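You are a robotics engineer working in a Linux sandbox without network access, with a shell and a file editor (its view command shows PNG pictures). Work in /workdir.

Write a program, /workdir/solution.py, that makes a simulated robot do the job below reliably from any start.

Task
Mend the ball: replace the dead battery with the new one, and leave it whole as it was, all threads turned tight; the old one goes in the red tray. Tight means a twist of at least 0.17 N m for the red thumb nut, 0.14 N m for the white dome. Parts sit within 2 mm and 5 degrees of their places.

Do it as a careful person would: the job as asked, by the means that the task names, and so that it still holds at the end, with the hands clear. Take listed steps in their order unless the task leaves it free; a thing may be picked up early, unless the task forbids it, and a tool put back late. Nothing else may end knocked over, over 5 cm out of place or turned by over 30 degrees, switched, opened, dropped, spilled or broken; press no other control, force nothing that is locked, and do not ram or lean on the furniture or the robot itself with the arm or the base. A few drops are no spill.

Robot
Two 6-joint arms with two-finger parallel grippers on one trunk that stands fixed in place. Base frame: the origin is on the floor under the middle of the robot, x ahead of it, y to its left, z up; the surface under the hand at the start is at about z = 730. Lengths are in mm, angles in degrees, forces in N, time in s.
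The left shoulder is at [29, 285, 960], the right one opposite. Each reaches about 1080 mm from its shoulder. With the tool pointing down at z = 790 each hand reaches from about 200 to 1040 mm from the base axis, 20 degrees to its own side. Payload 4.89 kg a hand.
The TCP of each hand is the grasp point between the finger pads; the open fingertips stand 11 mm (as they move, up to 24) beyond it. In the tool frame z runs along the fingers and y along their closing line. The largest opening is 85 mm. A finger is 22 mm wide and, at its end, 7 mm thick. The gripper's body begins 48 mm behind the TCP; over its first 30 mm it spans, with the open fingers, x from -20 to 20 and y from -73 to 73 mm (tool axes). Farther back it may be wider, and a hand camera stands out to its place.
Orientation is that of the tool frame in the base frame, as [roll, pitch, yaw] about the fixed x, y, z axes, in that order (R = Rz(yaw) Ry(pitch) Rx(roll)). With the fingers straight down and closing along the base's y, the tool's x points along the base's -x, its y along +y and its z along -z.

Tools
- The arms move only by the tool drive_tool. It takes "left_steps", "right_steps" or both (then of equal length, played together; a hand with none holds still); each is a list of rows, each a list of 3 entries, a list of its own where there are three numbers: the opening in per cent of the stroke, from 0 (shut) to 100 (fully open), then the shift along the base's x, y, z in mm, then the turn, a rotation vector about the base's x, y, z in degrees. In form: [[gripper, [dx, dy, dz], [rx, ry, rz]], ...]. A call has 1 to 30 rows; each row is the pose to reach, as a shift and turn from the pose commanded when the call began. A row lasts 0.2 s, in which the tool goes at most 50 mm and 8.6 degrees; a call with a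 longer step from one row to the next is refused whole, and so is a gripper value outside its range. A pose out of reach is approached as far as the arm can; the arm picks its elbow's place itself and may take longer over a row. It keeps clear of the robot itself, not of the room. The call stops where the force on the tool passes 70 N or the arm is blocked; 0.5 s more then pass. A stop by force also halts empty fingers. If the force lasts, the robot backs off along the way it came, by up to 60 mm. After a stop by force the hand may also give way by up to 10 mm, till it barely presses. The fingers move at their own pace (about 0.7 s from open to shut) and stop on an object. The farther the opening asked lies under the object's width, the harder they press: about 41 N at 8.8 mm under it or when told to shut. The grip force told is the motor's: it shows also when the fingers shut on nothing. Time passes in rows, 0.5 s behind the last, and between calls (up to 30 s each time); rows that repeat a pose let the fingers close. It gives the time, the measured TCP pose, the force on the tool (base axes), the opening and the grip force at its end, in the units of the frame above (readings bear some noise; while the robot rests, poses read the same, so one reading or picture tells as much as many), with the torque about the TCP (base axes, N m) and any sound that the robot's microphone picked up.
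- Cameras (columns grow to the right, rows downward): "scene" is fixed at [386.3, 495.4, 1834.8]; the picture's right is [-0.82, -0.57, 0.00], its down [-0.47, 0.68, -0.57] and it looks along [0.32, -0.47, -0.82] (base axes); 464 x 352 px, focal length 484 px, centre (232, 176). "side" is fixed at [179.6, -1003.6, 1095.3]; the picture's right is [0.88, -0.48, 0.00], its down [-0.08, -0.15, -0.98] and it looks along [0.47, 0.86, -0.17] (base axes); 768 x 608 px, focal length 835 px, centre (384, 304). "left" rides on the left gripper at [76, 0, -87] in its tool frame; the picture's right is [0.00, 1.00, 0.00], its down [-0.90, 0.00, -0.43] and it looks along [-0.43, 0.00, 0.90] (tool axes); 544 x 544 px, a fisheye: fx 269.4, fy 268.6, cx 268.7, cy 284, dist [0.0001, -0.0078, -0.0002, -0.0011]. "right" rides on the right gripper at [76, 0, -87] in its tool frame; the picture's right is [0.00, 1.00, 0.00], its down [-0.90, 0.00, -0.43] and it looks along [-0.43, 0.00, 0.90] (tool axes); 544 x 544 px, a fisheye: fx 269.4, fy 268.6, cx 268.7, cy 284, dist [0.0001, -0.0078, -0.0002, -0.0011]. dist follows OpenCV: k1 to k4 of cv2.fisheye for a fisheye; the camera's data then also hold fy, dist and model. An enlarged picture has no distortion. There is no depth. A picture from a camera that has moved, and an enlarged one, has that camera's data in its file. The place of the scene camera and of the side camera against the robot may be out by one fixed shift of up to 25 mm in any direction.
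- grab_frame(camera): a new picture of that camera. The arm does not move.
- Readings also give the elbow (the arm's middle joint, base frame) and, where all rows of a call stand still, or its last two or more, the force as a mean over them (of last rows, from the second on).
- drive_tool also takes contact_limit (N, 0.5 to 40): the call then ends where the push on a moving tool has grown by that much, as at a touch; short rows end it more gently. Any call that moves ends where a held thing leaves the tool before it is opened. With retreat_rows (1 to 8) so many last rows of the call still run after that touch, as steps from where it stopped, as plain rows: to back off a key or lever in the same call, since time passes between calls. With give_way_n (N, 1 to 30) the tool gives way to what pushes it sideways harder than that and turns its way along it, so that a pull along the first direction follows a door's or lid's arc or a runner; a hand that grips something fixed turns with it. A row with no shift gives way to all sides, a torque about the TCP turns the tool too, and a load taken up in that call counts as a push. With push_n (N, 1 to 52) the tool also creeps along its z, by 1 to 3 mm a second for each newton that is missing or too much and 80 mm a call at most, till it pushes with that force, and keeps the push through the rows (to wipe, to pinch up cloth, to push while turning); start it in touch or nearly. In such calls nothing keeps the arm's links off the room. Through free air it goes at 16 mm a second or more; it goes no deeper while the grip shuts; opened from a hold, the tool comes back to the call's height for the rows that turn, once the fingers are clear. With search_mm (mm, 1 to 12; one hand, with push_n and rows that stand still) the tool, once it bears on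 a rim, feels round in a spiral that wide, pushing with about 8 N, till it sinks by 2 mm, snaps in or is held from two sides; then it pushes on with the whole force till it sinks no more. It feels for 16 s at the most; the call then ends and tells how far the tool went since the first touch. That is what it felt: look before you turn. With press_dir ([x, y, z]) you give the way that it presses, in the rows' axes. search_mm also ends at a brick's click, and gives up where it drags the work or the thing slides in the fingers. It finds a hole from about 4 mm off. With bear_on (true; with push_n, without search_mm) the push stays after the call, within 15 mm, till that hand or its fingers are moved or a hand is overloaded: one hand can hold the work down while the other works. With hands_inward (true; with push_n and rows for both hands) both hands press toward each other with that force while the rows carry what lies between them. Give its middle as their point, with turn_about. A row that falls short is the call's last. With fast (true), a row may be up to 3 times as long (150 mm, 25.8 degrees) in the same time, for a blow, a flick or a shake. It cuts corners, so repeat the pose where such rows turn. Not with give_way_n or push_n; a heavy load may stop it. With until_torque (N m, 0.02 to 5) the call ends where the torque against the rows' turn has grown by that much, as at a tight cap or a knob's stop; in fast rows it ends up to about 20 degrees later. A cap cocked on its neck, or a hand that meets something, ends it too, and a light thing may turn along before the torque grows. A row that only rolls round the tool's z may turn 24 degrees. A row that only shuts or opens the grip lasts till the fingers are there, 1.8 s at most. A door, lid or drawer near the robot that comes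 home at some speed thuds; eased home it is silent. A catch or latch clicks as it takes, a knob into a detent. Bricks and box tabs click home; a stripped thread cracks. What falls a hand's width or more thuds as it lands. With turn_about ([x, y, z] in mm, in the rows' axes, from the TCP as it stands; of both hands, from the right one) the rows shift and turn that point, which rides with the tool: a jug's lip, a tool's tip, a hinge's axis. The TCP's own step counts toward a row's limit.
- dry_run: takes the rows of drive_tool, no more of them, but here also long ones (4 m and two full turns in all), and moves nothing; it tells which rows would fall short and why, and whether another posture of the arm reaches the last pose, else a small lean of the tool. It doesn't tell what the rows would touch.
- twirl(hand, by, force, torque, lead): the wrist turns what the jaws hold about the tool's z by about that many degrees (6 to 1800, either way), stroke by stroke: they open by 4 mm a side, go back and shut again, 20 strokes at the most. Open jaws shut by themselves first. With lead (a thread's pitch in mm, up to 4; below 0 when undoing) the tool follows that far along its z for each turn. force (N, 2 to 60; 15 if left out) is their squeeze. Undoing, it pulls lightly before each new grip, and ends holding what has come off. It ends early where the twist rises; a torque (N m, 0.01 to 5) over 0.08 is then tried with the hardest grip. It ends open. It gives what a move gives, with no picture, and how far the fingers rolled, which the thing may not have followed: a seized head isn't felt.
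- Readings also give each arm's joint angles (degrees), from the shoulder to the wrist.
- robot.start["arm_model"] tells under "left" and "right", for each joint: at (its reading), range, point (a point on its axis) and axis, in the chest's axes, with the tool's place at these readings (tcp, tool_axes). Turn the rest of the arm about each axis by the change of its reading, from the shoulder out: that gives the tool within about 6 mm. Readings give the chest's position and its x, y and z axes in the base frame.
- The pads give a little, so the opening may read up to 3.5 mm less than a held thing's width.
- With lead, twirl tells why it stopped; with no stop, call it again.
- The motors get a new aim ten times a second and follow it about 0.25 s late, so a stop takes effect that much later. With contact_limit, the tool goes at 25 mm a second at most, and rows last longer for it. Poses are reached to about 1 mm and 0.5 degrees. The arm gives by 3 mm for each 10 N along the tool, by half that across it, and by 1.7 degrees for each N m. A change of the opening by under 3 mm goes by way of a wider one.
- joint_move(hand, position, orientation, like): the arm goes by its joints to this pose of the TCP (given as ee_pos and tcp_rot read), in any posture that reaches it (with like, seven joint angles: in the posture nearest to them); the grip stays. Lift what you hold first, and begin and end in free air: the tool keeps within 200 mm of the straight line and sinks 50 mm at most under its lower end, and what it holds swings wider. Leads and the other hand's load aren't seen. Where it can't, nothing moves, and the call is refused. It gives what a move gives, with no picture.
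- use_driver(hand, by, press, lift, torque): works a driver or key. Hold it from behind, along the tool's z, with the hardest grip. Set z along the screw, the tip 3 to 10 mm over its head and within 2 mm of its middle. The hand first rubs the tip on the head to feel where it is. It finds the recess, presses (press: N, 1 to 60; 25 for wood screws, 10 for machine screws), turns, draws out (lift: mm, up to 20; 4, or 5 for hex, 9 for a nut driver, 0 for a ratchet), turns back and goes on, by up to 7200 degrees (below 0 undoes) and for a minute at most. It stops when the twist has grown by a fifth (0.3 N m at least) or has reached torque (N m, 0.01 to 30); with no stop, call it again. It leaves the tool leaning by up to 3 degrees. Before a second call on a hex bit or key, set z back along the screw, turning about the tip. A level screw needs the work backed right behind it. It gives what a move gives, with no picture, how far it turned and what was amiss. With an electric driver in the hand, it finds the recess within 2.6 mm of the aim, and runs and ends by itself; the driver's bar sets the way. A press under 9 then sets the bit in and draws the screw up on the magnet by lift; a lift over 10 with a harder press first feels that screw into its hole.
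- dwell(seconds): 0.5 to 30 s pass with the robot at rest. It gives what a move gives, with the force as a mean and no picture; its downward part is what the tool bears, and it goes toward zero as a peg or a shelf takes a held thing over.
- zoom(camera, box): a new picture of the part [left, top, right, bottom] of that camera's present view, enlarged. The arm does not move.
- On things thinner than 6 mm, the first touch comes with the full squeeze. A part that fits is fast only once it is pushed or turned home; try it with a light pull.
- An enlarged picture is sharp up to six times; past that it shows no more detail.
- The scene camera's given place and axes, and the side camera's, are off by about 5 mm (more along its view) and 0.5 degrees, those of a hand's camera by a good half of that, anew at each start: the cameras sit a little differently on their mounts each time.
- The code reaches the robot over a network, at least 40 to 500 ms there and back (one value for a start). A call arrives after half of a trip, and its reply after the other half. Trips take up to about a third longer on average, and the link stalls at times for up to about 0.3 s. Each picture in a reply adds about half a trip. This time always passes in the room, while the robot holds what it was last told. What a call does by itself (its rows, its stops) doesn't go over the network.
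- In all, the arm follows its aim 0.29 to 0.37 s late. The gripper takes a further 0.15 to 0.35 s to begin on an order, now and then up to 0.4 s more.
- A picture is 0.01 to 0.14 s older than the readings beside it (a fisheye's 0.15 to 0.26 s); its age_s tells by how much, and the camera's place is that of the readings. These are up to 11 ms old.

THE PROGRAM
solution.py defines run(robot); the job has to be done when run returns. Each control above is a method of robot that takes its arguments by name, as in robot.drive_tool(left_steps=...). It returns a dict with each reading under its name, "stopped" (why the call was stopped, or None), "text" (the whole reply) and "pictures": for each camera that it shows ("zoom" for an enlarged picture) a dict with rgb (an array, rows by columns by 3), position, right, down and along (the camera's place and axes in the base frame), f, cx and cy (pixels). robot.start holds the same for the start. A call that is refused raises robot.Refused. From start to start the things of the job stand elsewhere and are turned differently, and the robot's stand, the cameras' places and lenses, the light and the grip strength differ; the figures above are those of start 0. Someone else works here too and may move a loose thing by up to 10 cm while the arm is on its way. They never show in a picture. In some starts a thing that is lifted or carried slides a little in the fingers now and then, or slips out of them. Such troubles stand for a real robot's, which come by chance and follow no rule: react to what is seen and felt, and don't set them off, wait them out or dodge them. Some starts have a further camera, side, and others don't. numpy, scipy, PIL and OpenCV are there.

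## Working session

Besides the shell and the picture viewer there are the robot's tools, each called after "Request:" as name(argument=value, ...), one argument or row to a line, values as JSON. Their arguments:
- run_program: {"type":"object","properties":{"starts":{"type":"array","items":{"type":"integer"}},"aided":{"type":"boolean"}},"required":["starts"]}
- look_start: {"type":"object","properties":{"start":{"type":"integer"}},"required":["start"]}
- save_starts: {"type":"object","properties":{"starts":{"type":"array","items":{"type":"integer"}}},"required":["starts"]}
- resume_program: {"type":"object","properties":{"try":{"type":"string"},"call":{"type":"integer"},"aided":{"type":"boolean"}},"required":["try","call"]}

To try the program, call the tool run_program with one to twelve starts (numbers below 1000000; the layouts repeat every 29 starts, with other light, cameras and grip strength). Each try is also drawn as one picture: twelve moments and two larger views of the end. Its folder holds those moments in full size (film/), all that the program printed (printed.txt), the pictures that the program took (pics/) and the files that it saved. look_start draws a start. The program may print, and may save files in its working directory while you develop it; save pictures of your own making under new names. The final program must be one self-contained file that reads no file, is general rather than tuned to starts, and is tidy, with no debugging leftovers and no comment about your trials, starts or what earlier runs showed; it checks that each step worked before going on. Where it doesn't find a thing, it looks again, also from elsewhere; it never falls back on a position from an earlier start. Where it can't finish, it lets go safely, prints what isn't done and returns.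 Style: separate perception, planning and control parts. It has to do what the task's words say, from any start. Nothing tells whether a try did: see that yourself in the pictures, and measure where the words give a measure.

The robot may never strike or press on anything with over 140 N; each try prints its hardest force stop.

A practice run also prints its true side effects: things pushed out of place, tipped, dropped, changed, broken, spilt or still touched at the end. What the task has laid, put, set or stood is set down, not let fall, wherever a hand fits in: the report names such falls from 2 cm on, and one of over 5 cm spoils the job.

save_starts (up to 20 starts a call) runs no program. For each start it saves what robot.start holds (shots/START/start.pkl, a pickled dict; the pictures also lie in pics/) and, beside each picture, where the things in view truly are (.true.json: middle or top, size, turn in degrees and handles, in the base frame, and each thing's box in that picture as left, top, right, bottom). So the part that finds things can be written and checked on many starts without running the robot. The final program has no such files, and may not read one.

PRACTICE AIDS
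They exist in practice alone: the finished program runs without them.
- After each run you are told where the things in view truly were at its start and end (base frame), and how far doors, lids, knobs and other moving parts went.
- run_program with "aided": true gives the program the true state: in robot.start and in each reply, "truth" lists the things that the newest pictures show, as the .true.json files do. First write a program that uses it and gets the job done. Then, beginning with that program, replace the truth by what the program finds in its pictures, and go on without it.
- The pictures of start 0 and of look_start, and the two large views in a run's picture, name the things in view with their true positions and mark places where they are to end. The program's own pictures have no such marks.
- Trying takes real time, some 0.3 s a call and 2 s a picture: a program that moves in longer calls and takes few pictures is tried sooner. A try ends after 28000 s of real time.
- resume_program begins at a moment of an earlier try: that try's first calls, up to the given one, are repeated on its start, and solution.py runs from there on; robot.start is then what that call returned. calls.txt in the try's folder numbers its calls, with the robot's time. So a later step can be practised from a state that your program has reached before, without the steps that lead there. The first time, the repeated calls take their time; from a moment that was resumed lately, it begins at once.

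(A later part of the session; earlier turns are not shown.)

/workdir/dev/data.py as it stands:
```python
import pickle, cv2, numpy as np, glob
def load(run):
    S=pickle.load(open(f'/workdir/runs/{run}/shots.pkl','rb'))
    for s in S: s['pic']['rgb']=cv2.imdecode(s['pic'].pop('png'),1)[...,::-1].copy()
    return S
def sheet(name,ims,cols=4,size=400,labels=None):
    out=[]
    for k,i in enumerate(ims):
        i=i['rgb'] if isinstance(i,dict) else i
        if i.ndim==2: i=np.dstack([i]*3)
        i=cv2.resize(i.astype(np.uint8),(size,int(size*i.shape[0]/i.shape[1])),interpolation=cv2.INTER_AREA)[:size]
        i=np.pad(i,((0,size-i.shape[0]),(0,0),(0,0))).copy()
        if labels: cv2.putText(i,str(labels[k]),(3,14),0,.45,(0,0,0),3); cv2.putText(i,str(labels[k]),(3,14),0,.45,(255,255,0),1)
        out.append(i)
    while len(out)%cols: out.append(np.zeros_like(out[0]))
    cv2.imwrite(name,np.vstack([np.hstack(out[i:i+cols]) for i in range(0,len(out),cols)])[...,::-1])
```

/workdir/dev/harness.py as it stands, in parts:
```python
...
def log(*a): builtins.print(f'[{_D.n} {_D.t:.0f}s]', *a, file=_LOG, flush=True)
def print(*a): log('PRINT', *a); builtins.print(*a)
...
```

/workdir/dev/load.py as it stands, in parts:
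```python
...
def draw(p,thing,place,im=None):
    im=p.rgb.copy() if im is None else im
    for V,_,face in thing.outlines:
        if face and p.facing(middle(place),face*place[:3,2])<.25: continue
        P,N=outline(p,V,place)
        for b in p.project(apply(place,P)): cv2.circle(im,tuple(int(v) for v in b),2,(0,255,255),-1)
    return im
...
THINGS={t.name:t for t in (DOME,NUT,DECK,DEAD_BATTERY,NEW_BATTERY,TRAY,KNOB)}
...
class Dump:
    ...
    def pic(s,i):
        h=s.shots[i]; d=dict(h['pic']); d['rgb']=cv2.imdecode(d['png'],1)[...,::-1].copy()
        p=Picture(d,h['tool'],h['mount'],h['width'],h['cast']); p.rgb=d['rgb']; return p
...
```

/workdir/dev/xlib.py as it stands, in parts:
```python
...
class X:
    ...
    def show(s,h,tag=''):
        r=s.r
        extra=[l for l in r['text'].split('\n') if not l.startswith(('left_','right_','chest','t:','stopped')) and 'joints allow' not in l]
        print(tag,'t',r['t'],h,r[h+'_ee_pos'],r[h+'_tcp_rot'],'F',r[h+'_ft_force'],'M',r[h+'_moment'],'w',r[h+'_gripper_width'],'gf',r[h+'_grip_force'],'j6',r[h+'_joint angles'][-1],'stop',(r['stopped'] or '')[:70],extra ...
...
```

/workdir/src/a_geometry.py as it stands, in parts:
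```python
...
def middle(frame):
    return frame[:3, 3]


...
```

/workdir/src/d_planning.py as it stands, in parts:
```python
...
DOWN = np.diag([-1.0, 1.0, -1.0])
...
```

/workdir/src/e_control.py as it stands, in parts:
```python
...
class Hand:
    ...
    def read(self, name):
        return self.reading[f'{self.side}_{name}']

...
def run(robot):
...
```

Request:
run_program(
  starts=[0,1,4,9,10,11,27,28],
  aided=true,
)

```text
start 0: the program ran to its end; ended at 921 s after 287 calls; force stops 0; side effects: none; picture: runs/024_start0/film.png
truly, at the start (base frame, mm): new battery middle [765.0, 148.0, 744.0], turned 143.0 degrees; white dome middle [821.0, -10.0, 836.0], turned -90.0 degrees; ball scrap top [821.0, -190.0, 734.0], turned -90.0 degrees; blue blade fuse middle [610.0, -418.0, 749.0], turned 0.0 degrees; grey terminal plug middle [662.0, -418.0, 748.0], turned -90.0 degrees; plug-in relay middle [718.0, -418.0, 752.0], turned 0.0 degrees; round buzzer middle [664.0, -472.0, 749.0], turned -90.0 degrees; green terminal plug middle [608.0, -472.0, 748.0], turned -90.0 degrees; kitting plate middle [691.0, -445.0, 738.0], turned -90.0 degrees; red blade fuse middle [718.0, -472.0, 749.0], turned 0.0 degrees; radio controller middle [773.0, -445.0, 747.0], turned -90.0 degrees; red tray middle [821.0, -190.0, 744.0], turned -90.0 degrees; ball robot middle [821.0, -10.0, 790.0], turned -90.0 degrees; blue plug middle [651.0, 369.0, 736.0], turned 90.0 degrees; yellow plug middle [696.0, 359.0, 736.0], turned 90.0 degrees
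truly, at the end (base frame, mm): new battery middle [802.0, -13.0, 808.0], turned -75.0 degrees; electronics deck middle [696.0, 186.0, 738.0], turned -65.0 degrees; red thumb nut middle [731.0, 61.0, 736.0], turned -12.0 degrees; white dome middle [683.0, -144.0, 767.0], turned -93.0 degrees; dead battery middle [820.0, -190.0, 748.0], turned -90.0 degrees; ball scrap top [821.0, -190.0, 734.0], turned -90.0 degrees; blue blade fuse middle [610.0, -418.0, 749.0], turned 0.0 degrees; green terminal plug middle [608.0, -472.0, 748.0], turned -90.0 degrees; grey terminal plug middle [662.0, -418.0, 748.0], turned -90.0 degrees; round buzzer middle [664.0, -472.0, 749.0], turned -90.0 degrees; blue plug middle [651.0, 369.0, 736.0], turned 90.0 degrees; plug-in relay middle [718.0, -418.0, 752.0], turned 0.0 degrees; kitting plate middle [691.0, -445.0, 738.0], turned -90.0 degrees; red blade fuse middle [718.0, -472.0, 749.0], turned 0.0 degrees; yellow plug middle [696.0, 359.0, 736.0], turned 90.0 degrees; grey plug middle [741.0, 374.0, 736.0], turned -90.0 degrees
Trying again: the new battery slipped out.
Trying again: the fingers met something on their way round the new battery.
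Trying again: the fingers met something on their way round the new battery.
Trying again: the fingers met something on their way round the new battery.
Trying again: the fingers met something on their way round the new battery.
Trying again: the fingers met something on their way round the new battery.
Trying again: the fingers met something on their way round the new battery.
Trying again: the fingers met something on their way round the new battery.
Trying again: the fingers met something on their way round the new battery.
Trying again: the fingers met something on their way round the new battery.
Trying again: the fingers met something on their way round the new battery.
Trying again: the fingers met something on their way round the new battery.
Stopped: all attempts with the new battery failed.
Not done: fit the new battery, fit the deck, fit the red thumb nut, fit the white dome, see that the dead battery lies in the tray.

start 1: the program ran to its end; ended at 1394 s after 401 calls; force stops 0; side effects: none; picture: runs/024_start1/film.png
truly, at the start (base frame, mm): new battery middle [696.0, 229.0, 744.0], turned 46.0 degrees; white dome middle [771.0, 40.0, 836.0], turned -90.0 degrees; ball scrap top [771.0, -140.0, 734.0], turned -90.0 degrees; yellow plug middle [646.0, 409.0, 736.0], turned 90.0 degrees; grey plug middle [691.0, 424.0, 736.0], turned -90.0 degrees; blue plug middle [601.0, 419.0, 736.0], turned 90.0 degrees; green plug middle [736.0, 413.0, 736.0], turned 90.0 degrees; blue blade fuse middle [560.0, -368.0, 749.0], turned 0.0 degrees; grey terminal plug middle [612.0, -368.0, 748.0], turned -90.0 degrees; plug-in relay middle [668.0, -368.0, 752.0], turned 0.0 degrees; red tray middle [771.0, -140.0, 744.0], turned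 -90.0 degrees; green terminal plug middle [558.0, -422.0, 748.0], turned -90.0 degrees; round buzzer middle [614.0, -422.0, 749.0], turned -90.0 degrees; kitting plate middle [641.0, -395.0, 738.0], turned -90.0 degrees; ball robot middle [771.0, 40.0, 790.0], turned -90.0 degrees; red blade fuse middle [668.0, -422.0, 749.0], turned 0.0 degrees
truly, at the end (base frame, mm): new battery middle [743.0, 39.0, 805.0], turned -88.0 degrees; electronics deck middle [771.0, 40.0, 828.0], turned -88.0 degrees; red thumb nut middle [771.0, 40.0, 842.0], turned -116.0 degrees; white dome middle [771.0, 40.0, 836.0], turned -67.0 degrees; dead battery middle [771.0, -140.0, 748.0], turned 90.0 degrees; ball scrap top [771.0, -140.0, 734.0], turned -90.0 degrees; green terminal plug middle [558.0, -422.0, 748.0], turned -90.0 degrees; blue blade fuse middle [560.0, -368.0, 749.0], turned 0.0 degrees; round buzzer middle [614.0, -422.0, 749.0], turned -90.0 degrees; grey terminal plug middle [612.0, -368.0, 748.0], turned -90.0 degrees; blue plug middle [601.0, 419.0, 736.0], turned 90.0 degrees; red blade fuse middle [668.0, -422.0, 749.0], turned 0.0 degrees; plug-in relay middle [668.0, -368.0, 752.0], turned 0.0 degrees; yellow plug middle [646.0, 409.0, 736.0], turned 90.0 degrees; kitting plate middle [641.0, -395.0, 738.0], turned -90.0 degrees; grey plug middle [691.0, 424.0, 736.0], turned -90.0 degrees
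Trying again: the fingers met something on their way round the new battery.
The ball is mended.

start 4: the program ran to its end; ended at 1079 s after 348 calls; force stops 0; side effects: none; picture: runs/024_start4/film.png
truly, at the start (base frame, mm): new battery middle [852.0, 116.0, 744.0], turned -43.0 degrees; white dome middle [871.0, -60.0, 836.0], turned -90.0 degrees; ball scrap top [871.0, -240.0, 734.0], turned -90.0 degrees; blue blade fuse middle [660.0, -468.0, 749.0], turned 0.0 degrees; grey terminal plug middle [713.0, -468.0, 748.0], turned -90.0 degrees; plug-in relay middle [768.0, -468.0, 752.0], turned 0.0 degrees; round buzzer middle [714.0, -522.0, 749.0], turned -90.0 degrees; green terminal plug middle [659.0, -522.0, 748.0], turned -90.0 degrees; blue plug middle [701.0, 319.0, 736.0], turned 90.0 degrees; kitting plate middle [741.0, -495.0, 738.0], turned -90.0 degrees; red blade fuse middle [768.0, -522.0, 749.0], turned 0.0 degrees; radio controller middle [823.0, -495.0, 747.0], turned -90.0 degrees; red tray middle [871.0, -240.0, 744.0], turned -90.0 degrees; yellow plug middle [746.0, 309.0, 736.0], turned 90.0 degrees; grey plug middle [791.0, 324.0, 736.0], turned -90.0 degrees; ball robot middle [871.0, -60.0, 790.0], turned -90.0 degrees
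truly, at the end (base frame, mm): new battery middle [864.0, 234.0, 738.0], turned 175.0 degrees; electronics deck middle [795.0, -150.0, 748.0], turned -93.0 degrees; red thumb nut middle [826.0, -117.0, 743.0], turned -36.0 degrees; white dome middle [754.0, 71.0, 767.0], turned -61.0 degrees; dead battery middle [871.0, -239.0, 748.0], turned -90.0 degrees; ball scrap top [871.0, -240.0, 734.0], turned -90.0 degrees; blue blade fuse middle [660.0, -468.0, 749.0], turned 0.0 degrees; green terminal plug middle [659.0, -522.0, 748.0], turned -90.0 degrees; grey terminal plug middle [713.0, -468.0, 748.0], turned -90.0 degrees; round buzzer middle [714.0, -522.0, 749.0], turned -90.0 degrees; blue plug middle [701.0, 319.0, 736.0], turned 90.0 degrees; plug-in relay middle [768.0, -468.0, 752.0], turned 0.0 degrees; kitting plate middle [741.0, -495.0, 738.0], turned -90.0 degrees; red blade fuse middle [768.0, -522.0, 749.0], turned 0.0 degrees; yellow plug middle [746.0, 309.0, 736.0], turned 90.0 degrees; radio controller middle [823.0, -495.0, 747.0], turned -90.0 degrees
Trying again: the fingers met something on their way round the new battery.
Trying again: the fingers met something on their way round the new battery.
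Trying again: the fingers missed the new battery.
Trying again: the fingers missed the new battery.
Trying again: the fingers missed the new battery.
Trying again: the fingers met something on their way round the new battery.
Trying again: the fingers missed the new battery.
Stopped: all attempts with the new battery failed.
Not done: fit the new battery, fit the deck, fit the red thumb nut, fit the white dome, see that the dead battery lies in the tray.

start 9: the program ran to its end; ended at 647 s after 194 calls; force stops 0; side effects: none; picture: runs/024_start9/film.png
truly, at the start (base frame, mm): new battery middle [787.0, 183.0, 744.0], turned 136.0 degrees; white dome middle [771.0, 40.0, 836.0], turned -90.0 degrees; ball scrap top [771.0, -140.0, 734.0], turned -90.0 degrees; blue plug middle [601.0, 419.0, 736.0], turned 90.0 degrees; yellow plug middle [646.0, 409.0, 736.0], turned 90.0 degrees; blue blade fuse middle [560.0, -368.0, 749.0], turned 0.0 degrees; grey terminal plug middle [612.0, -368.0, 748.0], turned -90.0 degrees; plug-in relay middle [668.0, -368.0, 752.0], turned 0.0 degrees; grey plug middle [691.0, 424.0, 736.0], turned -90.0 degrees; red tray middle [771.0, -140.0, 744.0], turned -90.0 degrees; green terminal plug middle [558.0, -422.0, 748.0], turned -90.0 degrees; round buzzer middle [614.0, -422.0, 749.0], turned -90.0 degrees; green plug middle [736.0, 413.0, 736.0], turned 90.0 degrees; kitting plate middle [641.0, -395.0, 738.0], turned -90.0 degrees; red blade fuse middle [668.0, -422.0, 749.0], turned 0.0 degrees; radio controller middle [723.0, -395.0, 747.0], turned -90.0 degrees
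truly, at the end (base frame, mm): new battery middle [788.0, 188.0, 744.0], turned 134.0 degrees; electronics deck middle [695.0, 296.0, 738.0], turned -89.0 degrees; red thumb nut middle [678.0, 160.0, 736.0], turned -87.0 degrees; white dome middle [804.0, 201.0, 767.0], turned -10.0 degrees; dead battery middle [778.0, -124.0, 742.0], turned 68.0 degrees; ball scrap top [771.0, -140.0, 734.0], turned -90.0 degrees; green terminal plug middle [558.0, -422.0, 748.0], turned -90.0 degrees; blue blade fuse middle [560.0, -368.0, 749.0], turned 0.0 degrees; round buzzer middle [614.0, -422.0, 749.0], turned -90.0 degrees; grey terminal plug middle [612.0, -368.0, 748.0], turned -90.0 degrees; blue plug middle [601.0, 419.0, 736.0], turned 90.0 degrees; red blade fuse middle [668.0, -422.0, 749.0], turned 0.0 degrees; plug-in relay middle [668.0, -368.0, 752.0], turned 0.0 degrees; yellow plug middle [646.0, 409.0, 736.0], turned 90.0 degrees; kitting plate middle [641.0, -395.0, 738.0], turned -90.0 degrees; grey plug middle [691.0, 424.0, 736.0], turned -90.0 degrees
Stopped: the new battery is nowhere to be seen.
Not done: fit the new battery, fit the deck, fit the red thumb nut, fit the white dome, see that the dead battery lies in the tray.

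start 10: the program ran to its end; ended at 1083 s after 311 calls; force stops 0; side effects: none; picture: runs/024_start10/film.png
truly, at the start (base frame, mm): new battery middle [851.0, 190.0, 744.0], turned 132.0 degrees; white dome middle [821.0, -10.0, 836.0], turned -90.0 degrees; ball scrap top [821.0, -190.0, 734.0], turned -90.0 degrees; blue blade fuse middle [610.0, -418.0, 749.0], turned 0.0 degrees; grey terminal plug middle [662.0, -418.0, 748.0], turned -90.0 degrees; plug-in relay middle [718.0, -418.0, 752.0], turned 0.0 degrees; red tray middle [821.0, -190.0, 744.0], turned -90.0 degrees; round buzzer middle [664.0, -472.0, 749.0], turned -90.0 degrees; kitting plate middle [691.0, -445.0, 738.0], turned -90.0 degrees; green terminal plug middle [608.0, -472.0, 748.0], turned -90.0 degrees; blue plug middle [651.0, 369.0, 736.0], turned 90.0 degrees; radio controller middle [773.0, -445.0, 747.0], turned -90.0 degrees; ball robot middle [821.0, -10.0, 790.0], turned -90.0 degrees; red blade fuse middle [718.0, -472.0, 749.0], turned 0.0 degrees; yellow plug middle [696.0, 359.0, 736.0], turned 90.0 degrees; grey plug middle [741.0, 374.0, 736.0], turned -90.0 degrees
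truly, at the end (base frame, mm): new battery middle [793.0, -11.0, 805.0], turned -88.0 degrees; white dome middle [821.0, -10.0, 836.0], turned -81.0 degrees; dead battery middle [820.0, -190.0, 748.0], turned -89.0 degrees; ball scrap top [821.0, -190.0, 734.0], turned -90.0 degrees; blue blade fuse middle [610.0, -418.0, 749.0], turned 0.0 degrees; green terminal plug middle [608.0, -472.0, 748.0], turned -90.0 degrees; grey terminal plug middle [662.0, -418.0, 748.0], turned -90.0 degrees; round buzzer middle [664.0, -472.0, 749.0], turned -90.0 degrees; blue plug middle [651.0, 369.0, 736.0], turned 90.0 degrees; plug-in relay middle [718.0, -418.0, 752.0], turned 0.0 degrees; kitting plate middle [691.0, -445.0, 738.0], turned -90.0 degrees; red blade fuse middle [718.0, -472.0, 749.0], turned 0.0 degrees; yellow plug middle [696.0, 359.0, 736.0], turned 90.0 degrees; grey plug middle [741.0, 374.0, 736.0], turned -90.0 degrees; radio controller middle [773.0, -445.0, 747.0], turned -90.0 degrees; green plug middle [786.0, 363.0, 736.0], turned 90.0 degrees
The ball is mended.

start 11: the program ran to its end; ended at 1382 s after 465 calls; force stops 0; side effects: none; picture: runs/024_start11/film.png
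truly, at the start (base frame, mm): new battery middle [703.0, 116.0, 744.0], turned 154.0 degrees; white dome middle [821.0, 140.0, 836.0], turned -90.0 degrees; ball scrap top [821.0, -40.0, 734.0], turned -90.0 degrees; blue blade fuse middle [610.0, -268.0, 749.0], turned 0.0 degrees; grey terminal plug middle [662.0, -268.0, 748.0], turned -90.0 degrees; green terminal plug middle [608.0, -322.0, 748.0], turned -90.0 degrees; round buzzer middle [664.0, -322.0, 749.0], turned -90.0 degrees; plug-in relay middle [718.0, -268.0, 752.0], turned 0.0 degrees; kitting plate middle [691.0, -295.0, 738.0], turned -90.0 degrees; red blade fuse middle [718.0, -322.0, 749.0], turned 0.0 degrees; radio controller middle [773.0, -295.0, 747.0], turned -90.0 degrees; red tray middle [821.0, -40.0, 744.0], turned -90.0 degrees
truly, at the end (base frame, mm): new battery middle [793.0, 139.0, 805.0], turned -88.0 degrees; red thumb nut middle [821.0, 140.0, 842.0], turned 31.0 degrees; white dome middle [821.0, 140.0, 836.0], turned -21.0 degrees; dead battery middle [821.0, -40.0, 748.0], turned 90.0 degrees; ball scrap top [821.0, -40.0, 734.0], turned -90.0 degrees; green terminal plug middle [608.0, -322.0, 748.0], turned -90.0 degrees; blue blade fuse middle [610.0, -268.0, 749.0], turned 0.0 degrees; round buzzer middle [664.0, -322.0, 749.0], turned -90.0 degrees; blue plug middle [651.0, 519.0, 736.0], turned 90.0 degrees; grey terminal plug middle [662.0, -268.0, 748.0], turned -90.0 degrees; yellow plug middle [696.0, 509.0, 736.0], turned 90.0 degrees; red blade fuse middle [718.0, -322.0, 749.0], turned 0.0 degrees; kitting plate middle [691.0, -295.0, 738.0], turned -90.0 degrees; plug-in relay middle [718.0, -268.0, 752.0], turned 0.0 degrees; orange terminal plug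 middle [623.0, -658.0, 748.0], turned -90.0 degrees; grey plug middle [741.0, 524.0, 736.0], turned -90.0 degrees
Trying again: the fingers met something on their way round the red thumb nut.
The ball is mended.

start 27: the program ran to its end; ended at 1164 s after 344 calls; force stops 0; side effects: none; picture: runs/024_start27/film.png
truly, at the start (base frame, mm): new battery middle [734.0, 162.0, 744.0], turned 86.0 degrees; white dome middle [771.0, -10.0, 836.0], turned -90.0 degrees; ball scrap top [771.0, -190.0, 734.0], turned -90.0 degrees; blue plug middle [601.0, 369.0, 736.0], turned 90.0 degrees; yellow plug middle [646.0, 359.0, 736.0], turned 90.0 degrees; red tray middle [771.0, -190.0, 744.0], turned -90.0 degrees; plug-in relay middle [668.0, -418.0, 752.0], turned 0.0 degrees; grey terminal plug middle [612.0, -418.0, 748.0], turned -90.0 degrees; blue blade fuse middle [560.0, -418.0, 749.0], turned 0.0 degrees; grey plug middle [691.0, 374.0, 736.0], turned -90.0 degrees; ball robot middle [771.0, -10.0, 790.0], turned -90.0 degrees; green plug middle [736.0, 363.0, 736.0], turned 90.0 degrees; radio controller middle [723.0, -445.0, 747.0], turned -90.0 degrees; kitting plate middle [641.0, -445.0, 738.0], turned -90.0 degrees; round buzzer middle [614.0, -472.0, 749.0], turned -90.0 degrees; red blade fuse middle [668.0, -472.0, 749.0], turned 0.0 degrees
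truly, at the end (base frame, mm): new battery middle [743.0, -11.0, 805.0], turned -88.0 degrees; white dome middle [771.0, -10.0, 836.0], turned 163.0 degrees; dead battery middle [772.0, -190.0, 748.0], turned -90.0 degrees; ball scrap top [771.0, -190.0, 734.0], turned -90.0 degrees; blue blade fuse middle [560.0, -418.0, 749.0], turned 0.0 degrees; green terminal plug middle [558.0, -472.0, 748.0], turned -90.0 degrees; grey terminal plug middle [612.0, -418.0, 748.0], turned -90.0 degrees; round buzzer middle [614.0, -472.0, 749.0], turned -90.0 degrees; blue plug middle [601.0, 369.0, 736.0], turned 90.0 degrees; plug-in relay middle [668.0, -418.0, 752.0], turned 0.0 degrees; red blade fuse middle [668.0, -472.0, 749.0], turned 0.0 degrees; kitting plate middle [641.0, -445.0, 738.0], turned -90.0 degrees; yellow plug middle [646.0, 359.0, 736.0], turned 90.0 degrees; grey plug middle [691.0, 374.0, 736.0], turned -90.0 degrees; radio controller middle [723.0, -445.0, 747.0], turned -90.0 degrees; green plug middle [736.0, 363.0, 736.0], turned 90.0 degrees
The ball is mended.

start 28: the program ran to its end; ended at 858 s after 311 calls; force stops 0; side effects: none; picture: runs/024_start28/film.png
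truly, at the start (base frame, mm): new battery middle [868.0, 274.0, 744.0], turned -151.0 degrees; white dome middle [821.0, 90.0, 836.0], turned -90.0 degrees; ball scrap top [821.0, -90.0, 734.0], turned -90.0 degrees; blue blade fuse middle [610.0, -318.0, 749.0], turned 0.0 degrees; grey terminal plug middle [662.0, -318.0, 748.0], turned -90.0 degrees; plug-in relay middle [718.0, -318.0, 752.0], turned 0.0 degrees; round buzzer middle [664.0, -372.0, 749.0], turned -90.0 degrees; green terminal plug middle [608.0, -372.0, 748.0], turned -90.0 degrees; red blade fuse middle [718.0, -372.0, 749.0], turned 0.0 degrees; kitting plate middle [691.0, -345.0, 738.0], turned -90.0 degrees; blue plug middle [651.0, 469.0, 736.0], turned 90.0 degrees; radio controller middle [773.0, -345.0, 747.0], turned -90.0 degrees; yellow plug middle [696.0, 459.0, 736.0], turned 90.0 degrees; grey plug middle [741.0, 474.0, 736.0], turned -90.0 degrees; red tray middle [821.0, -90.0, 744.0], turned -90.0 degrees; green plug middle [786.0, 463.0, 736.0], turned 90.0 degrees
truly, at the end (base frame, mm): new battery middle [877.0, 221.0, 741.0], turned -83.0 degrees; electronics deck middle [830.0, 211.0, 738.0], turned -89.0 degrees; red thumb nut middle [908.0, 220.0, 736.0], turned -102.0 degrees; white dome middle [735.0, 259.0, 767.0], turned -50.0 degrees; dead battery middle [818.0, -65.0, 754.0], turned 101.0 degrees; ball scrap top [821.0, -90.0, 734.0], turned -90.0 degrees; green terminal plug middle [608.0, -372.0, 748.0], turned -90.0 degrees; blue blade fuse middle [610.0, -318.0, 749.0], turned 0.0 degrees; round buzzer middle [664.0, -372.0, 749.0], turned -90.0 degrees; grey terminal plug middle [662.0, -318.0, 748.0], turned -90.0 degrees; blue plug middle [651.0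, 469.0, 736.0], turned 90.0 degrees; red blade fuse middle [718.0, -372.0, 749.0], turned 0.0 degrees; kitting plate middle [691.0, -345.0, 738.0], turned -90.0 degrees; plug-in relay middle [718.0, -318.0, 752.0], turned 0.0 degrees; yellow plug middle [696.0, 459.0, 736.0], turned 90.0 degrees; grey plug middle [741.0, 474.0, 736.0], turned -90.0 degrees
Trying again: the fingers missed the new battery.
Trying again: the fingers missed the new battery.
Trying again: the fingers missed the new battery.
Trying again: the fingers missed the new battery.
Trying again: the fingers missed the new battery.
Trying again: the fingers missed the new battery.
Trying again: the fingers missed the new battery.
Trying again: the fingers missed the new battery.
Trying again: the fingers missed the new battery.
Trying again: the fingers missed the new battery.
Trying again: the fingers missed the new battery.
Stopped: all attempts with the new battery failed.
Not done: fit the new battery, fit the deck, fit the red thumb nut, fit the white dome, see that the dead battery lies in the tray.
```

```bash
cd /workdir; cat > dev/story.py <<'E'
"""story.py run [from_call]: the log without routine lines"""
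import sys,re
a=int(sys.argv[2]) if len(sys.argv)>2 else 0; b=int(sys.argv[3]) if len(sys.argv)>3 else 9999
for l in open(f'/workdir/runs/{sys.argv[1]}/log.txt'):
    m=re.match(r'\[(\d+) ',l)
    if m and not a<=int(m[1])<=b: continue
    if any(k in l for k in (' knob ','twirl','weight','kitting')) or (' confirm ' in l and '-v' not in sys.argv): continue
    l=re.sub(r'rough off \[[^\]]*\] ','',re.sub(r' +',' ',l.rstrip())).replace('.0,',',').replace('red thumb ','').replace('white ','').replace('electronics ','').replace('Trying again: ','')
    print(re.sub(r'^\[(\d+) \d+s\]',r'\1',l)[:150])
E
echo == 0; python dev/story.py 024_start0 150 225; echo == 4; python dev/story.py 024_start4 150;
```

```text
== 0
152 measure dead battery [56, 57] q 0.91 [ 820.5 -190.4 748.6] err [ 0.5 -0.4 0.6] yaw 0.3 tilt 0.3/0
156 measure red tray [58, 59] q 0.76 [ 820.9 -189.9 743.9] err [-0.1 0.1 -0.1] yaw -179.7 tilt 0.0/0
160 measure new battery [60, 61] q 0.95 [766. 146.8 744.6] err [-0. -0.2 0.6] yaw 0.5 tilt 0.0/0
160 insert new battery attempt 0
168 picked right 15.9 [766.2 147.1 788.5 -0. -0. -36.5]
169 STOP drive_tool stopped in row 27 (right hand): the held thing left the tool; the commanded pose is now the measured one [[792.5, -10.4, 867.5]]
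169 PRINT the new battery slipped out.
175 measure new battery [64, 65] q 0.00 [766. 146.8 743.9] err [-30. 162.8 -64.1] yaw 25.5 tilt 0.0/90
180 measure new battery [67, 68] q 0.60 [796.4 -15.9 809.3] err [0.4 0.1 1.3] yaw 0.6 tilt 90.5/90
180 set_upright new battery attempt 1
182 MOVED new battery [796, -16, 808.0] -62.0 -> [800, -16, 810.0] -64.0 93
184 PRINT the fingers met something on their way round the new battery.
189 measure new battery [70, 71] q 0.85 [799.8 -15.4 808.6] err [-0.2 0.6 0.6] yaw 0.6 tilt 90.0/90
189 set_upright new battery attempt 2
193 PRINT the fingers met something on their way round the new battery.
198 measure new battery [73, 74] q 0.91 [800.8 -14.7 808.9] err [-0.2 0.3 0.9] yaw 0.1 tilt 90.1/90
198 set_upright new battery attempt 3
200 MOVED new battery [801, -15, 808.0] -68.0 -> [797, -16, 808.0] -68.0 87
202 MOVED new battery [797, -16, 808.0] -68.0 -> [804, -12, 810.0] -69.0 93
202 MOVED ball robot [819, -11, 791.0] -90.0 -> [823, -9, 791.0] -90.0 3
202 PRINT the fingers met something on their way round the new battery.
207 measure new battery [76, 77] q 0.92 [800.4 -12.7 809.2] err [-0.6 0.3 1.2] yaw 0.2 tilt 90.0/90
207 set_upright new battery attempt 4
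211 MOVED new battery [798, -14, 808.0] -69.0 -> [802, -12, 808.0] -70.0 91
211 PRINT the fingers met something on their way round the new battery.
212 MOVED new battery [802, -12, 808.0] -70.0 -> [795, -15, 808.0] -72.0 90
216 measure new battery [79, 80] q 0.79 [795.3 -15.2 809.2] err [ 0.3 -0.2 1.2] yaw 0.4 tilt 90.2/90
216 set_upright new battery attempt 5
220 MOVED new battery [792, -16, 807.0] -72.0 -> [799, -15, 810.0] -71.0 93
220 MOVED ball robot [819, -11, 791.0] -90.0 -> [824, -10, 791.0] -90.0 3
220 PRINT the fingers met something on their way round the new battery.
== 4
152 picked right 16.2 [843.2 -60.5 849.1 0.3 -0.1 91.6]
155 gauge dead battery [61] q 0.93 shift [-0. -0.3 0.4] [ 870.5 -240.1 787.9] err [-0.5 -0.1 -0.1] yaw 0.6 tilt 0.5/0
157 lowered 0.2 [ 871.2 -239.4 747.9] err [ 0.2 -0.4 -0.1] yaw 0.1 tilt 0.3/1 F [0.5, 0.2, 1.0] stance [ 871.2 -239.1 775.2 0.4 0.4 89.7]
164 measure dead battery [62, 63] q 0.90 [ 871.2 -239.4 747.9] err [ 0.2 -0.4 -0.1] yaw -0.1 tilt 0.2/0
168 measure red tray [64, 65] q 0.80 [ 871.1 -239.7 743.4] err [ 0.1 0.3 -0.6] yaw -179.8 tilt 0.0/0
174 measure new battery [66, 67] q 0.97 [852.1 115.9 744.4] err [ 0.1 -0.1 0.4] yaw 0.1 tilt 0.0/0
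174 insert new battery attempt 0
182 picked left 16.2 [852.4 115.7 788.5 0.1 0. -42.9]
184 INJECT new battery at [-48.7 138.4 99.9]
185 ['heard: thud']
185 MOVED new battery [842, 103, 820.0] -42.0 -> [870, 96, 738.0] -42.0 90
185 PRINT dropped new battery.
190 measure new battery [71, 72] q 0.89 [870.2 96.4 738. ] err [0.2 0.4 0. ] yaw 0.3 tilt 90.0/90
190 set_upright new battery attempt 1
198 picked left 27.8 [870.4 96.3 774.9 -0. 0.1 -41.7]
201 gauge new battery [76] q 1.00 shift [-0.3 -0.2 -0.3] [861. 227.7 775.3] err [-1. -0.3 0.3] yaw -0.1 tilt 89.8/90
205 lowered 6.1 [862. 231. 743.8] err [-1. -0. -0.2] yaw -0.2 tilt 89.5/89 F [-0.1, -0.7, 0.1] stance [862.1 232. 753.7 0. 0.5 175.1]
206 MOVED new battery [863, 231, 744.0] 172.0 -> [862, 234, 738.0] 173.0 90
212 measure new battery [77, 78] q 0.92 [862.6 234.6 738.3] err [0.6 0.6 0.3] yaw -0.1 tilt 90.0/90
212 set_upright new battery attempt 2
217 PRINT the fingers met something on their way round the new battery.
222 measure new battery [80, 81] q 0.93 [863.2 232.9 738.3] err [ 0.2 -0.1 0.3] yaw -0.3 tilt 90.0/90
222 set_upright new battery attempt 3
230 picked left 28.9 [861.4 233.9 775.5 -3.4 -3.4 -5.2]
233 gauge new battery [85] q 0.74 shift [ 2.6 0.4 -1.1] [865.4 232.6 752.1] err [0.4 0.6 1.1] yaw -0.5 tilt 87.5/94
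235 lowered 4.2 [861.8 232.2 741.9] err [-0.2 0.2 0.9] yaw -0.7 tilt 87.4/94 F [0.5, -0.7, 1.0] stance [856.2 232.3 763.1 -0.9 -8.6 -3.3]
236 MOVED new battery [862, 232, 741.0] 180.0 -> [862, 232, 738.0] 179.0 90
241 measure new battery [86, 87] q 1.00 [862.3 231.7 738.3] err [ 0.3 -0.3 0.3] yaw 0.0 tilt 90.0/90
241 set_upright new battery attempt 4
246 PRINT the fingers met something on their way round the new battery.
251 measure new battery [89, 90] q 0.92 [866. 233.9 738.3] err [ 0. -0.1 0.3] yaw -0.5 tilt 90.0/90
251 set_upright new battery attempt 5
259 PRINT the fingers missed the new battery.
264 measure new battery [93, 94] q 1.00 [865.8 234.1 737.6] err [-0.2 0.1 -0.4] yaw -0.4 tilt 90.0/90
264 set_upright new battery attempt 6
271 PRINT the fingers missed the new battery.
276 measure new battery [97, 98] q 1.00 [865.9 234. 738.2] err [-0.1 -0. 0.2] yaw -0.5 tilt 90.0/90
276 set_upright new battery attempt 7
283 MOVED new battery [866, 234, 738.0] 178.0 -> [879, 232, 739.0] 159.0 85
284 MOVED new battery [879, 232, 739.0] 159.0 -> [880, 232, 738.0] 158.0 90
284 PRINT the fingers missed the new battery.
289 measure new battery [101, 102] q 0.91 [879.8 231.7 738.1] err [-0.2 -0.3 0.1] yaw 0.2 tilt 90.0/90
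289 set_upright new battery attempt 8
297 picked left 28.2 [878.9 232.5 776. -1.4 -1.8 -18.8]
298 INJECT new battery at [ 2.5 291.6 46.3]
299 MOVED new battery [880, 232, 753.0] 164.0 -> [880, 234, 738.0] 165.0 90
299 PRINT dropped new battery.
304 measure new battery [106, 107] q 0.92 [880.1 234.2 738.1] err [0.1 0.2 0.1] yaw -0.5 tilt 90.0/90
304 set_upright new battery attempt 9
312 picked left 28.2 [879.8 234.3 775.3 -0.2 -0.1 -15. ]
315 gauge new battery [111] q 1.00 shift [ 1.1 0.1 -1.5] [863.6 232.1 751.3] err [ 0.6 0.1 -0.7] yaw 0.2 tilt 90.0/90
317 lowered -0.1 [862.2 232.1 737.6] err [ 0.2 0.1 -0.4] yaw -0.4 tilt 89.9/90 F [-0.5, -0.3, 0.2] stance [860.8 231.9 760. -0. -0.4 -3.6]
323 measure new battery [112, 113] q 1.00 [861.7 231.9 738. ] err [-0.3 -0.1 0. ] yaw -0.5 tilt 90.0/90
323 set_upright new battery attempt 10
328 PRINT the fingers met something on their way round the new battery.
333 measure new battery [115, 116] q 0.92 [863.9 234.2 738.2] err [-0.1 0.2 0.2] yaw 0.3 tilt 90.0/90
333 set_upright new battery attempt 11
341 PRINT the fingers missed the new battery.
346 measure new battery [119, 120] q 0.92 [863.8 234.3 738.2] err [-0.2 0.3 0.2] yaw 0.3 tilt 90.0/90
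346 PRINT Stopped: all attempts with the new battery failed.
348 PRINT Not done: fit the new battery, fit the deck, fit the nut, fit the dome, see that the dead battery lies in the tray.
348 cpu 25 pictures 121
```

```bash
cd /workdir; python dev/story.py 024_start4 212 284 -v | grep -v measure; cat > dev/show.py <<'E'
"""show.py run pic...: pictures with the fitted outlines -> /tmp/v/o.png"""
import sys
exec(open('/workdir/dev/load.py').read())
ims=[]; D=None
for a in sys.argv[1:]:
    if 'start' in a: D=Dump(a); continue
    i=int(a); p=D.pic(i); ev=[e for e in D.events if i in e['pics']]
    im=draw(p,THINGS[ev[-1]['thing']],ev[-1]['place']) if ev else p.rgb.copy()
    im=cv2.resize(im,(400,400)); cv2.putText(im,f"{D.run[-2:]}:{i} {D.shots[i]['tag']}",(4,16),0,.55,(255,255,0),2); ims.append(im)
    print(i,D.shots[i]['tag'],'w',D.shots[i]['width'],middle(D.shots[i]['tool']),Rotation.from_matrix(D.shots[i]['tool'][:3,:3]@DOWN).as_euler('xyz',degrees=True))
while len(ims)%4: ims.append(ims[0]*0)
cv2.imwrite('/tmp/v/o.png',np.vstack([np.hstack(ims[k:k+4]) for k in range(0,len(ims),4)])[...,::-1])
E
python dev/show.py 024_start4 79 82 83 88 91 92 95 96
```

```text
212 set_upright new battery attempt 2
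216 confirm new battery [79] q 1.00 shift [ 0.2 -0.5 -0.2] [862.8 234.1 738.1] err [0.8 0.1 0.1] yaw -0.1 tilt 90.0/90
217 PRINT the fingers met something on their way round the new battery.
222 set_upright new battery attempt 3
225 confirm new battery [82] q 1.00 shift [ 0.3 0.3 -0.4] [863.5 233.3 738. ] err [ 0.5 0.3 -0. ] yaw -0.4 tilt 90.0/90
227 confirm new battery [83] q 0.93 shift [ 0.5 -0.4 -0.4] [863.7 232.5 738. ] err [ 0.7 0.5 -0. ] yaw 0.1 tilt 90.0/90
230 picked left 28.9 [861.4 233.9 775.5 -3.4 -3.4 -5.2]
233 gauge new battery [85] q 0.74 shift [ 2.6 0.4 -1.1] [865.4 232.6 752.1] err [0.4 0.6 1.1] yaw -0.5 tilt 87.5/94
235 lowered 4.2 [861.8 232.2 741.9] err [-0.2 0.2 0.9] yaw -0.7 tilt 87.4/94 F [0.5, -0.7, 1.0] stance [856.2 232.3 763.1 -0.9 -8.6 -3.3]
236 MOVED new battery [862, 232, 741.0] 180.0 -> [862, 232, 738.0] 179.0 90
241 set_upright new battery attempt 4
245 confirm new battery [88] q 1.00 shift [ 1.2 -1. -0.2] [863.6 230.7 738.1] err [ 0.6 -0.3 0.1] yaw -0.1 tilt 90.0/90
246 PRINT the fingers met something on their way round the new battery.
251 set_upright new battery attempt 5
255 confirm new battery [91] q 1.00 shift [ 0.3 -0.1 -0.3] [866.3 233.8 738. ] err [ 0.3 -0.2 0. ] yaw -0.6 tilt 90.0/90
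257 confirm new battery [92] q 1.00 shift [-0.1 0.1 -0.3] [865.9 234. 738. ] err [-0.1 0. 0. ] yaw -0.5 tilt 90.0/90
259 PRINT the fingers missed the new battery.
264 set_upright new battery attempt 6
267 confirm new battery [95] q 1.00 shift [ 0.4 -0.4 -0.1] [866.2 233.8 737.5] err [ 0.2 -0.2 -0.5] yaw -0.5 tilt 90.0/90
269 confirm new battery [96] q 1.00 shift [ 0.2 -0.3 -0.1] [866.1 233.8 737.5] err [ 0.1 -0.2 -0.5] yaw -0.5 tilt 90.0/90
271 PRINT the fingers missed the new battery.
276 set_upright new battery attempt 7
280 confirm new battery [99] q 1.00 shift [ 0.3 -0.3 -0.3] [866.2 233.7 737.9] err [ 0.2 -0.3 -0.1] yaw -0.5 tilt 90.0/90
282 confirm new battery [100] q 1.00 shift [ 0.2 -0.1 -0.3] [866.1 233.8 737.9] err [ 0.1 -0.2 -0.1] yaw -0.5 tilt 90.0/90
283 MOVED new battery [866, 234, 738.0] 178.0 -> [879, 232, 739.0] 159.0 85
284 MOVED new battery [879, 232, 739.0] 159.0 -> [880, 232, 738.0] 158.0 90
284 PRINT the fingers missed the new battery.
79 confirm new battery w 70.5 [847.5 215.  766.8] [  6.7  31.2 -47.9]
82 confirm new battery w 34.9 [859.8 233.8 784.8] [-8.8 -8.5  2.9]
83 confirm new battery w 34.9 [859.5 234.5 760.3] [-6.9 -7.   0.1]
88 confirm new battery w 70.2 [848.4 214.1 762. ] [  5.   28.1 -38.8]
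91 confirm new battery w 70.0 [846.9 215.8 835.9] [ -1.4  24.1 -34.1]
92 confirm new battery w 70.0 [851.4 235.1 809.7] [  4.4  28.8 -43.5]
95 confirm new battery w 70.4 [848.2 231.8 852.6] [  4.   29.8 -45.2]
96 confirm new battery w 70.4 [852.  247.7 821.8] [  7.9  34.9 -52. ]
```

View /tmp/v/o.png

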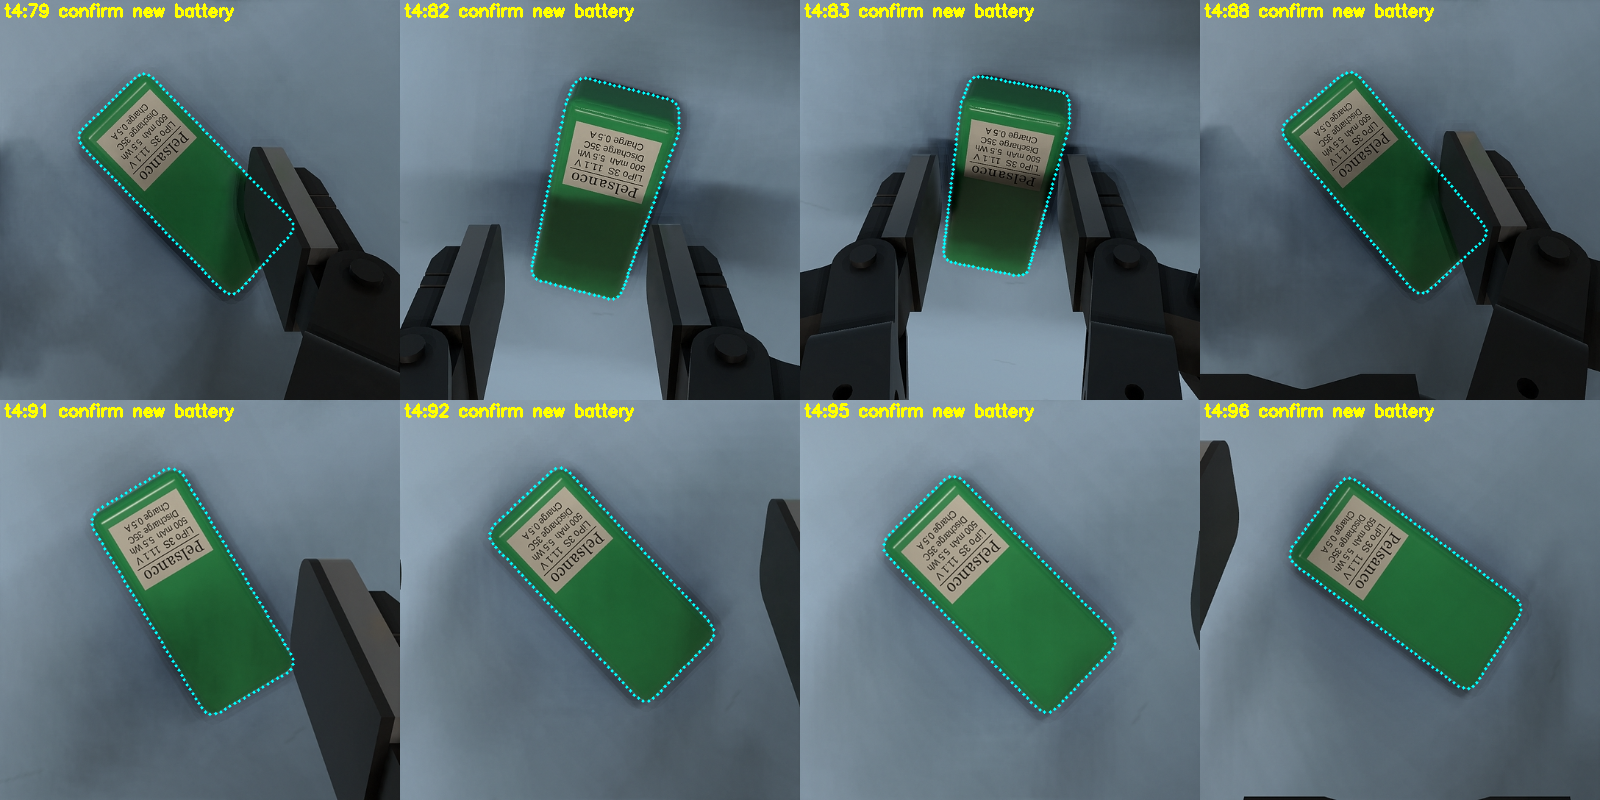

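```bash
cd /workdir
echo == 28; python dev/story.py 024_start28 150 215 -v | cut -c1-130 | tail -22; for s in 1 11 27 10 9; do echo == $s; python dev/story.py 024_start$s | grep -E "INJECT|PRINT [^d]|set_upright" | cut -c1-60 | tr '\n' ';'; echo; done; python dev/show.py 024_start28 74 75 76 77 024_start0 67 68 69 74 >/dev/null
```

```text
== 28
166 MOVED new battery [856, 241, 780.0] -140.0 -> [877, 221, 741.0] -83.0 108
166 MOVED nut [902, 221, 736.0] -113.0 -> [908, 220, 736.0] -102.0 0
166 PRINT dropped new battery.
171 measure new battery [65, 66] q 0.05 [871.1 270.9 743.8] err [-5.9 49.9 2.8] yaw 104.3 tilt 0.0/108
176 measure new battery [68, 69] q 0.97 [876.6 220.9 741.5] err [-0.4 -0.1 0.5] yaw -0.4 tilt 108.8/108
176 set_upright new battery attempt 1
179 confirm new battery [70] q 0.79 shift [-0.7 0.3 -0.3] [875.9 221.2 741.2] err [-1.1 0.2 0.2] yaw -0.6 tilt 108.8/108
181 confirm new battery [71] q 0.76 shift [ 0.2 -0.6 -0.1] [876.8 220.3 741.4] err [-0.2 -0.7 0.4] yaw -0.3 tilt 108.8/108
183 PRINT the fingers missed the new battery.
188 measure new battery [72, 73] q 0.99 [876.8 221. 740.9] err [-0.2 -0. -0.1] yaw -0.3 tilt 108.9/108
188 set_upright new battery attempt 2
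191 confirm new battery [74] q 0.79 shift [-0.5 -0.4 -0. ] [876.3 220.5 740.9] err [-0.7 -0.5 -0.1] yaw -0.5 tilt 108.9/108
193 confirm new battery [75] q 0.76 shift [ 0.2 -0.7 0.1] [877. 220.3 740.9] err [-0. -0.7 -0.1] yaw -0.4 tilt 108.9/108
195 PRINT the fingers missed the new battery.
200 measure new battery [76, 77] q 0.99 [876.6 220.9 741.2] err [-0.4 -0.1 0.2] yaw -0.4 tilt 109.1/108
200 set_upright new battery attempt 3
203 confirm new battery [78] q 0.79 shift [-0.2 -0.5 0.1] [876.4 220.4 741.2] err [-0.6 -0.6 0.2] yaw -0.5 tilt 109.1/108
205 confirm new battery [79] q 0.77 shift [ 0.1 -0.4 -0. ] [876.7 220.5 741.2] err [-0.3 -0.5 0.2] yaw -0.4 tilt 109.1/108
207 PRINT the fingers missed the new battery.
212 measure new battery [80, 81] q 0.99 [876.5 221. 741.3] err [-0.5 0. 0.3] yaw -0.4 tilt 109.2/108
212 set_upright new battery attempt 4
215 confirm new battery [82] q 0.79 shift [ 0.3 -0.4 -0. ] [876.8 220.6 741.3] err [-0.2 -0.4 0.3] yaw -0.5 tilt 109.2/108
== 1
62 INJECT dome at [ 22.1 280.3 74. ];114 INJECT deck at [-129.1 -204. 34. ];166 INJECT new battery at [-50.9 91.4 91.4];177 set_upright new battery attempt 1;181 PRINT the fingers met something on their way round the n;186 set_upright new battery attempt 2;196 INJECT new battery at [-35.3 174.2 88.6];202 set_upright new battery attempt 3;224 set_upright new battery attempt 4;274 INJECT deck at [ -90.1 -139.3 68.5];352 INJECT dome at [ 25.7 224.7 74. ];401 PRINT The ball is mended.;
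== 11
64 INJECT dome at [-27.2 152.1 113.1];188 INJECT deck at [ 3.7 173.7 93.9];208 INJECT deck at [ 1.1 176.5 93.9];245 INJECT nut at [ 20. 116.1 64.7];251 set_upright nut attempt 1;271 set_upright nut attempt 2;275 PRINT the fingers met something on their way round the n;281 set_upright nut attempt 3;299 set_upright nut attempt 4;309 INJECT nut at [-89.1 66.3 98.9];350 set_upright nut attempt 5;370 set_upright nut attempt 6;465 PRINT The ball is mended.;
== 27
61 INJECT dome at [-94.8 -95.1 100.4];116 INJECT deck at [-81.3 131.6 65.1];168 INJECT new battery at [-36. 156.7 51.4];206 INJECT deck at [-62.7 94.6 98.7];242 INJECT nut at [-107.4 94.5 45.3];293 INJECT dome at [-126. -47.3 141.7];344 PRINT The ball is mended.;
== 10
93 INJECT nut at [-67.5 -69.1 89.6];118 INJECT deck at [-84.7 -89.5 103.5];228 INJECT nut at [-55.2 -58.2 119.9];311 PRINT The ball is mended.;
== 9
61 INJECT dome at [ 39.6 133.7 101.4];136 INJECT dead battery at [ -3.9 -156.7 63.8];192 PRINT Stopped: the new battery is nowhere to be seen.;194 PRINT Not done: fit the new battery, fit the deck, fit t;
```

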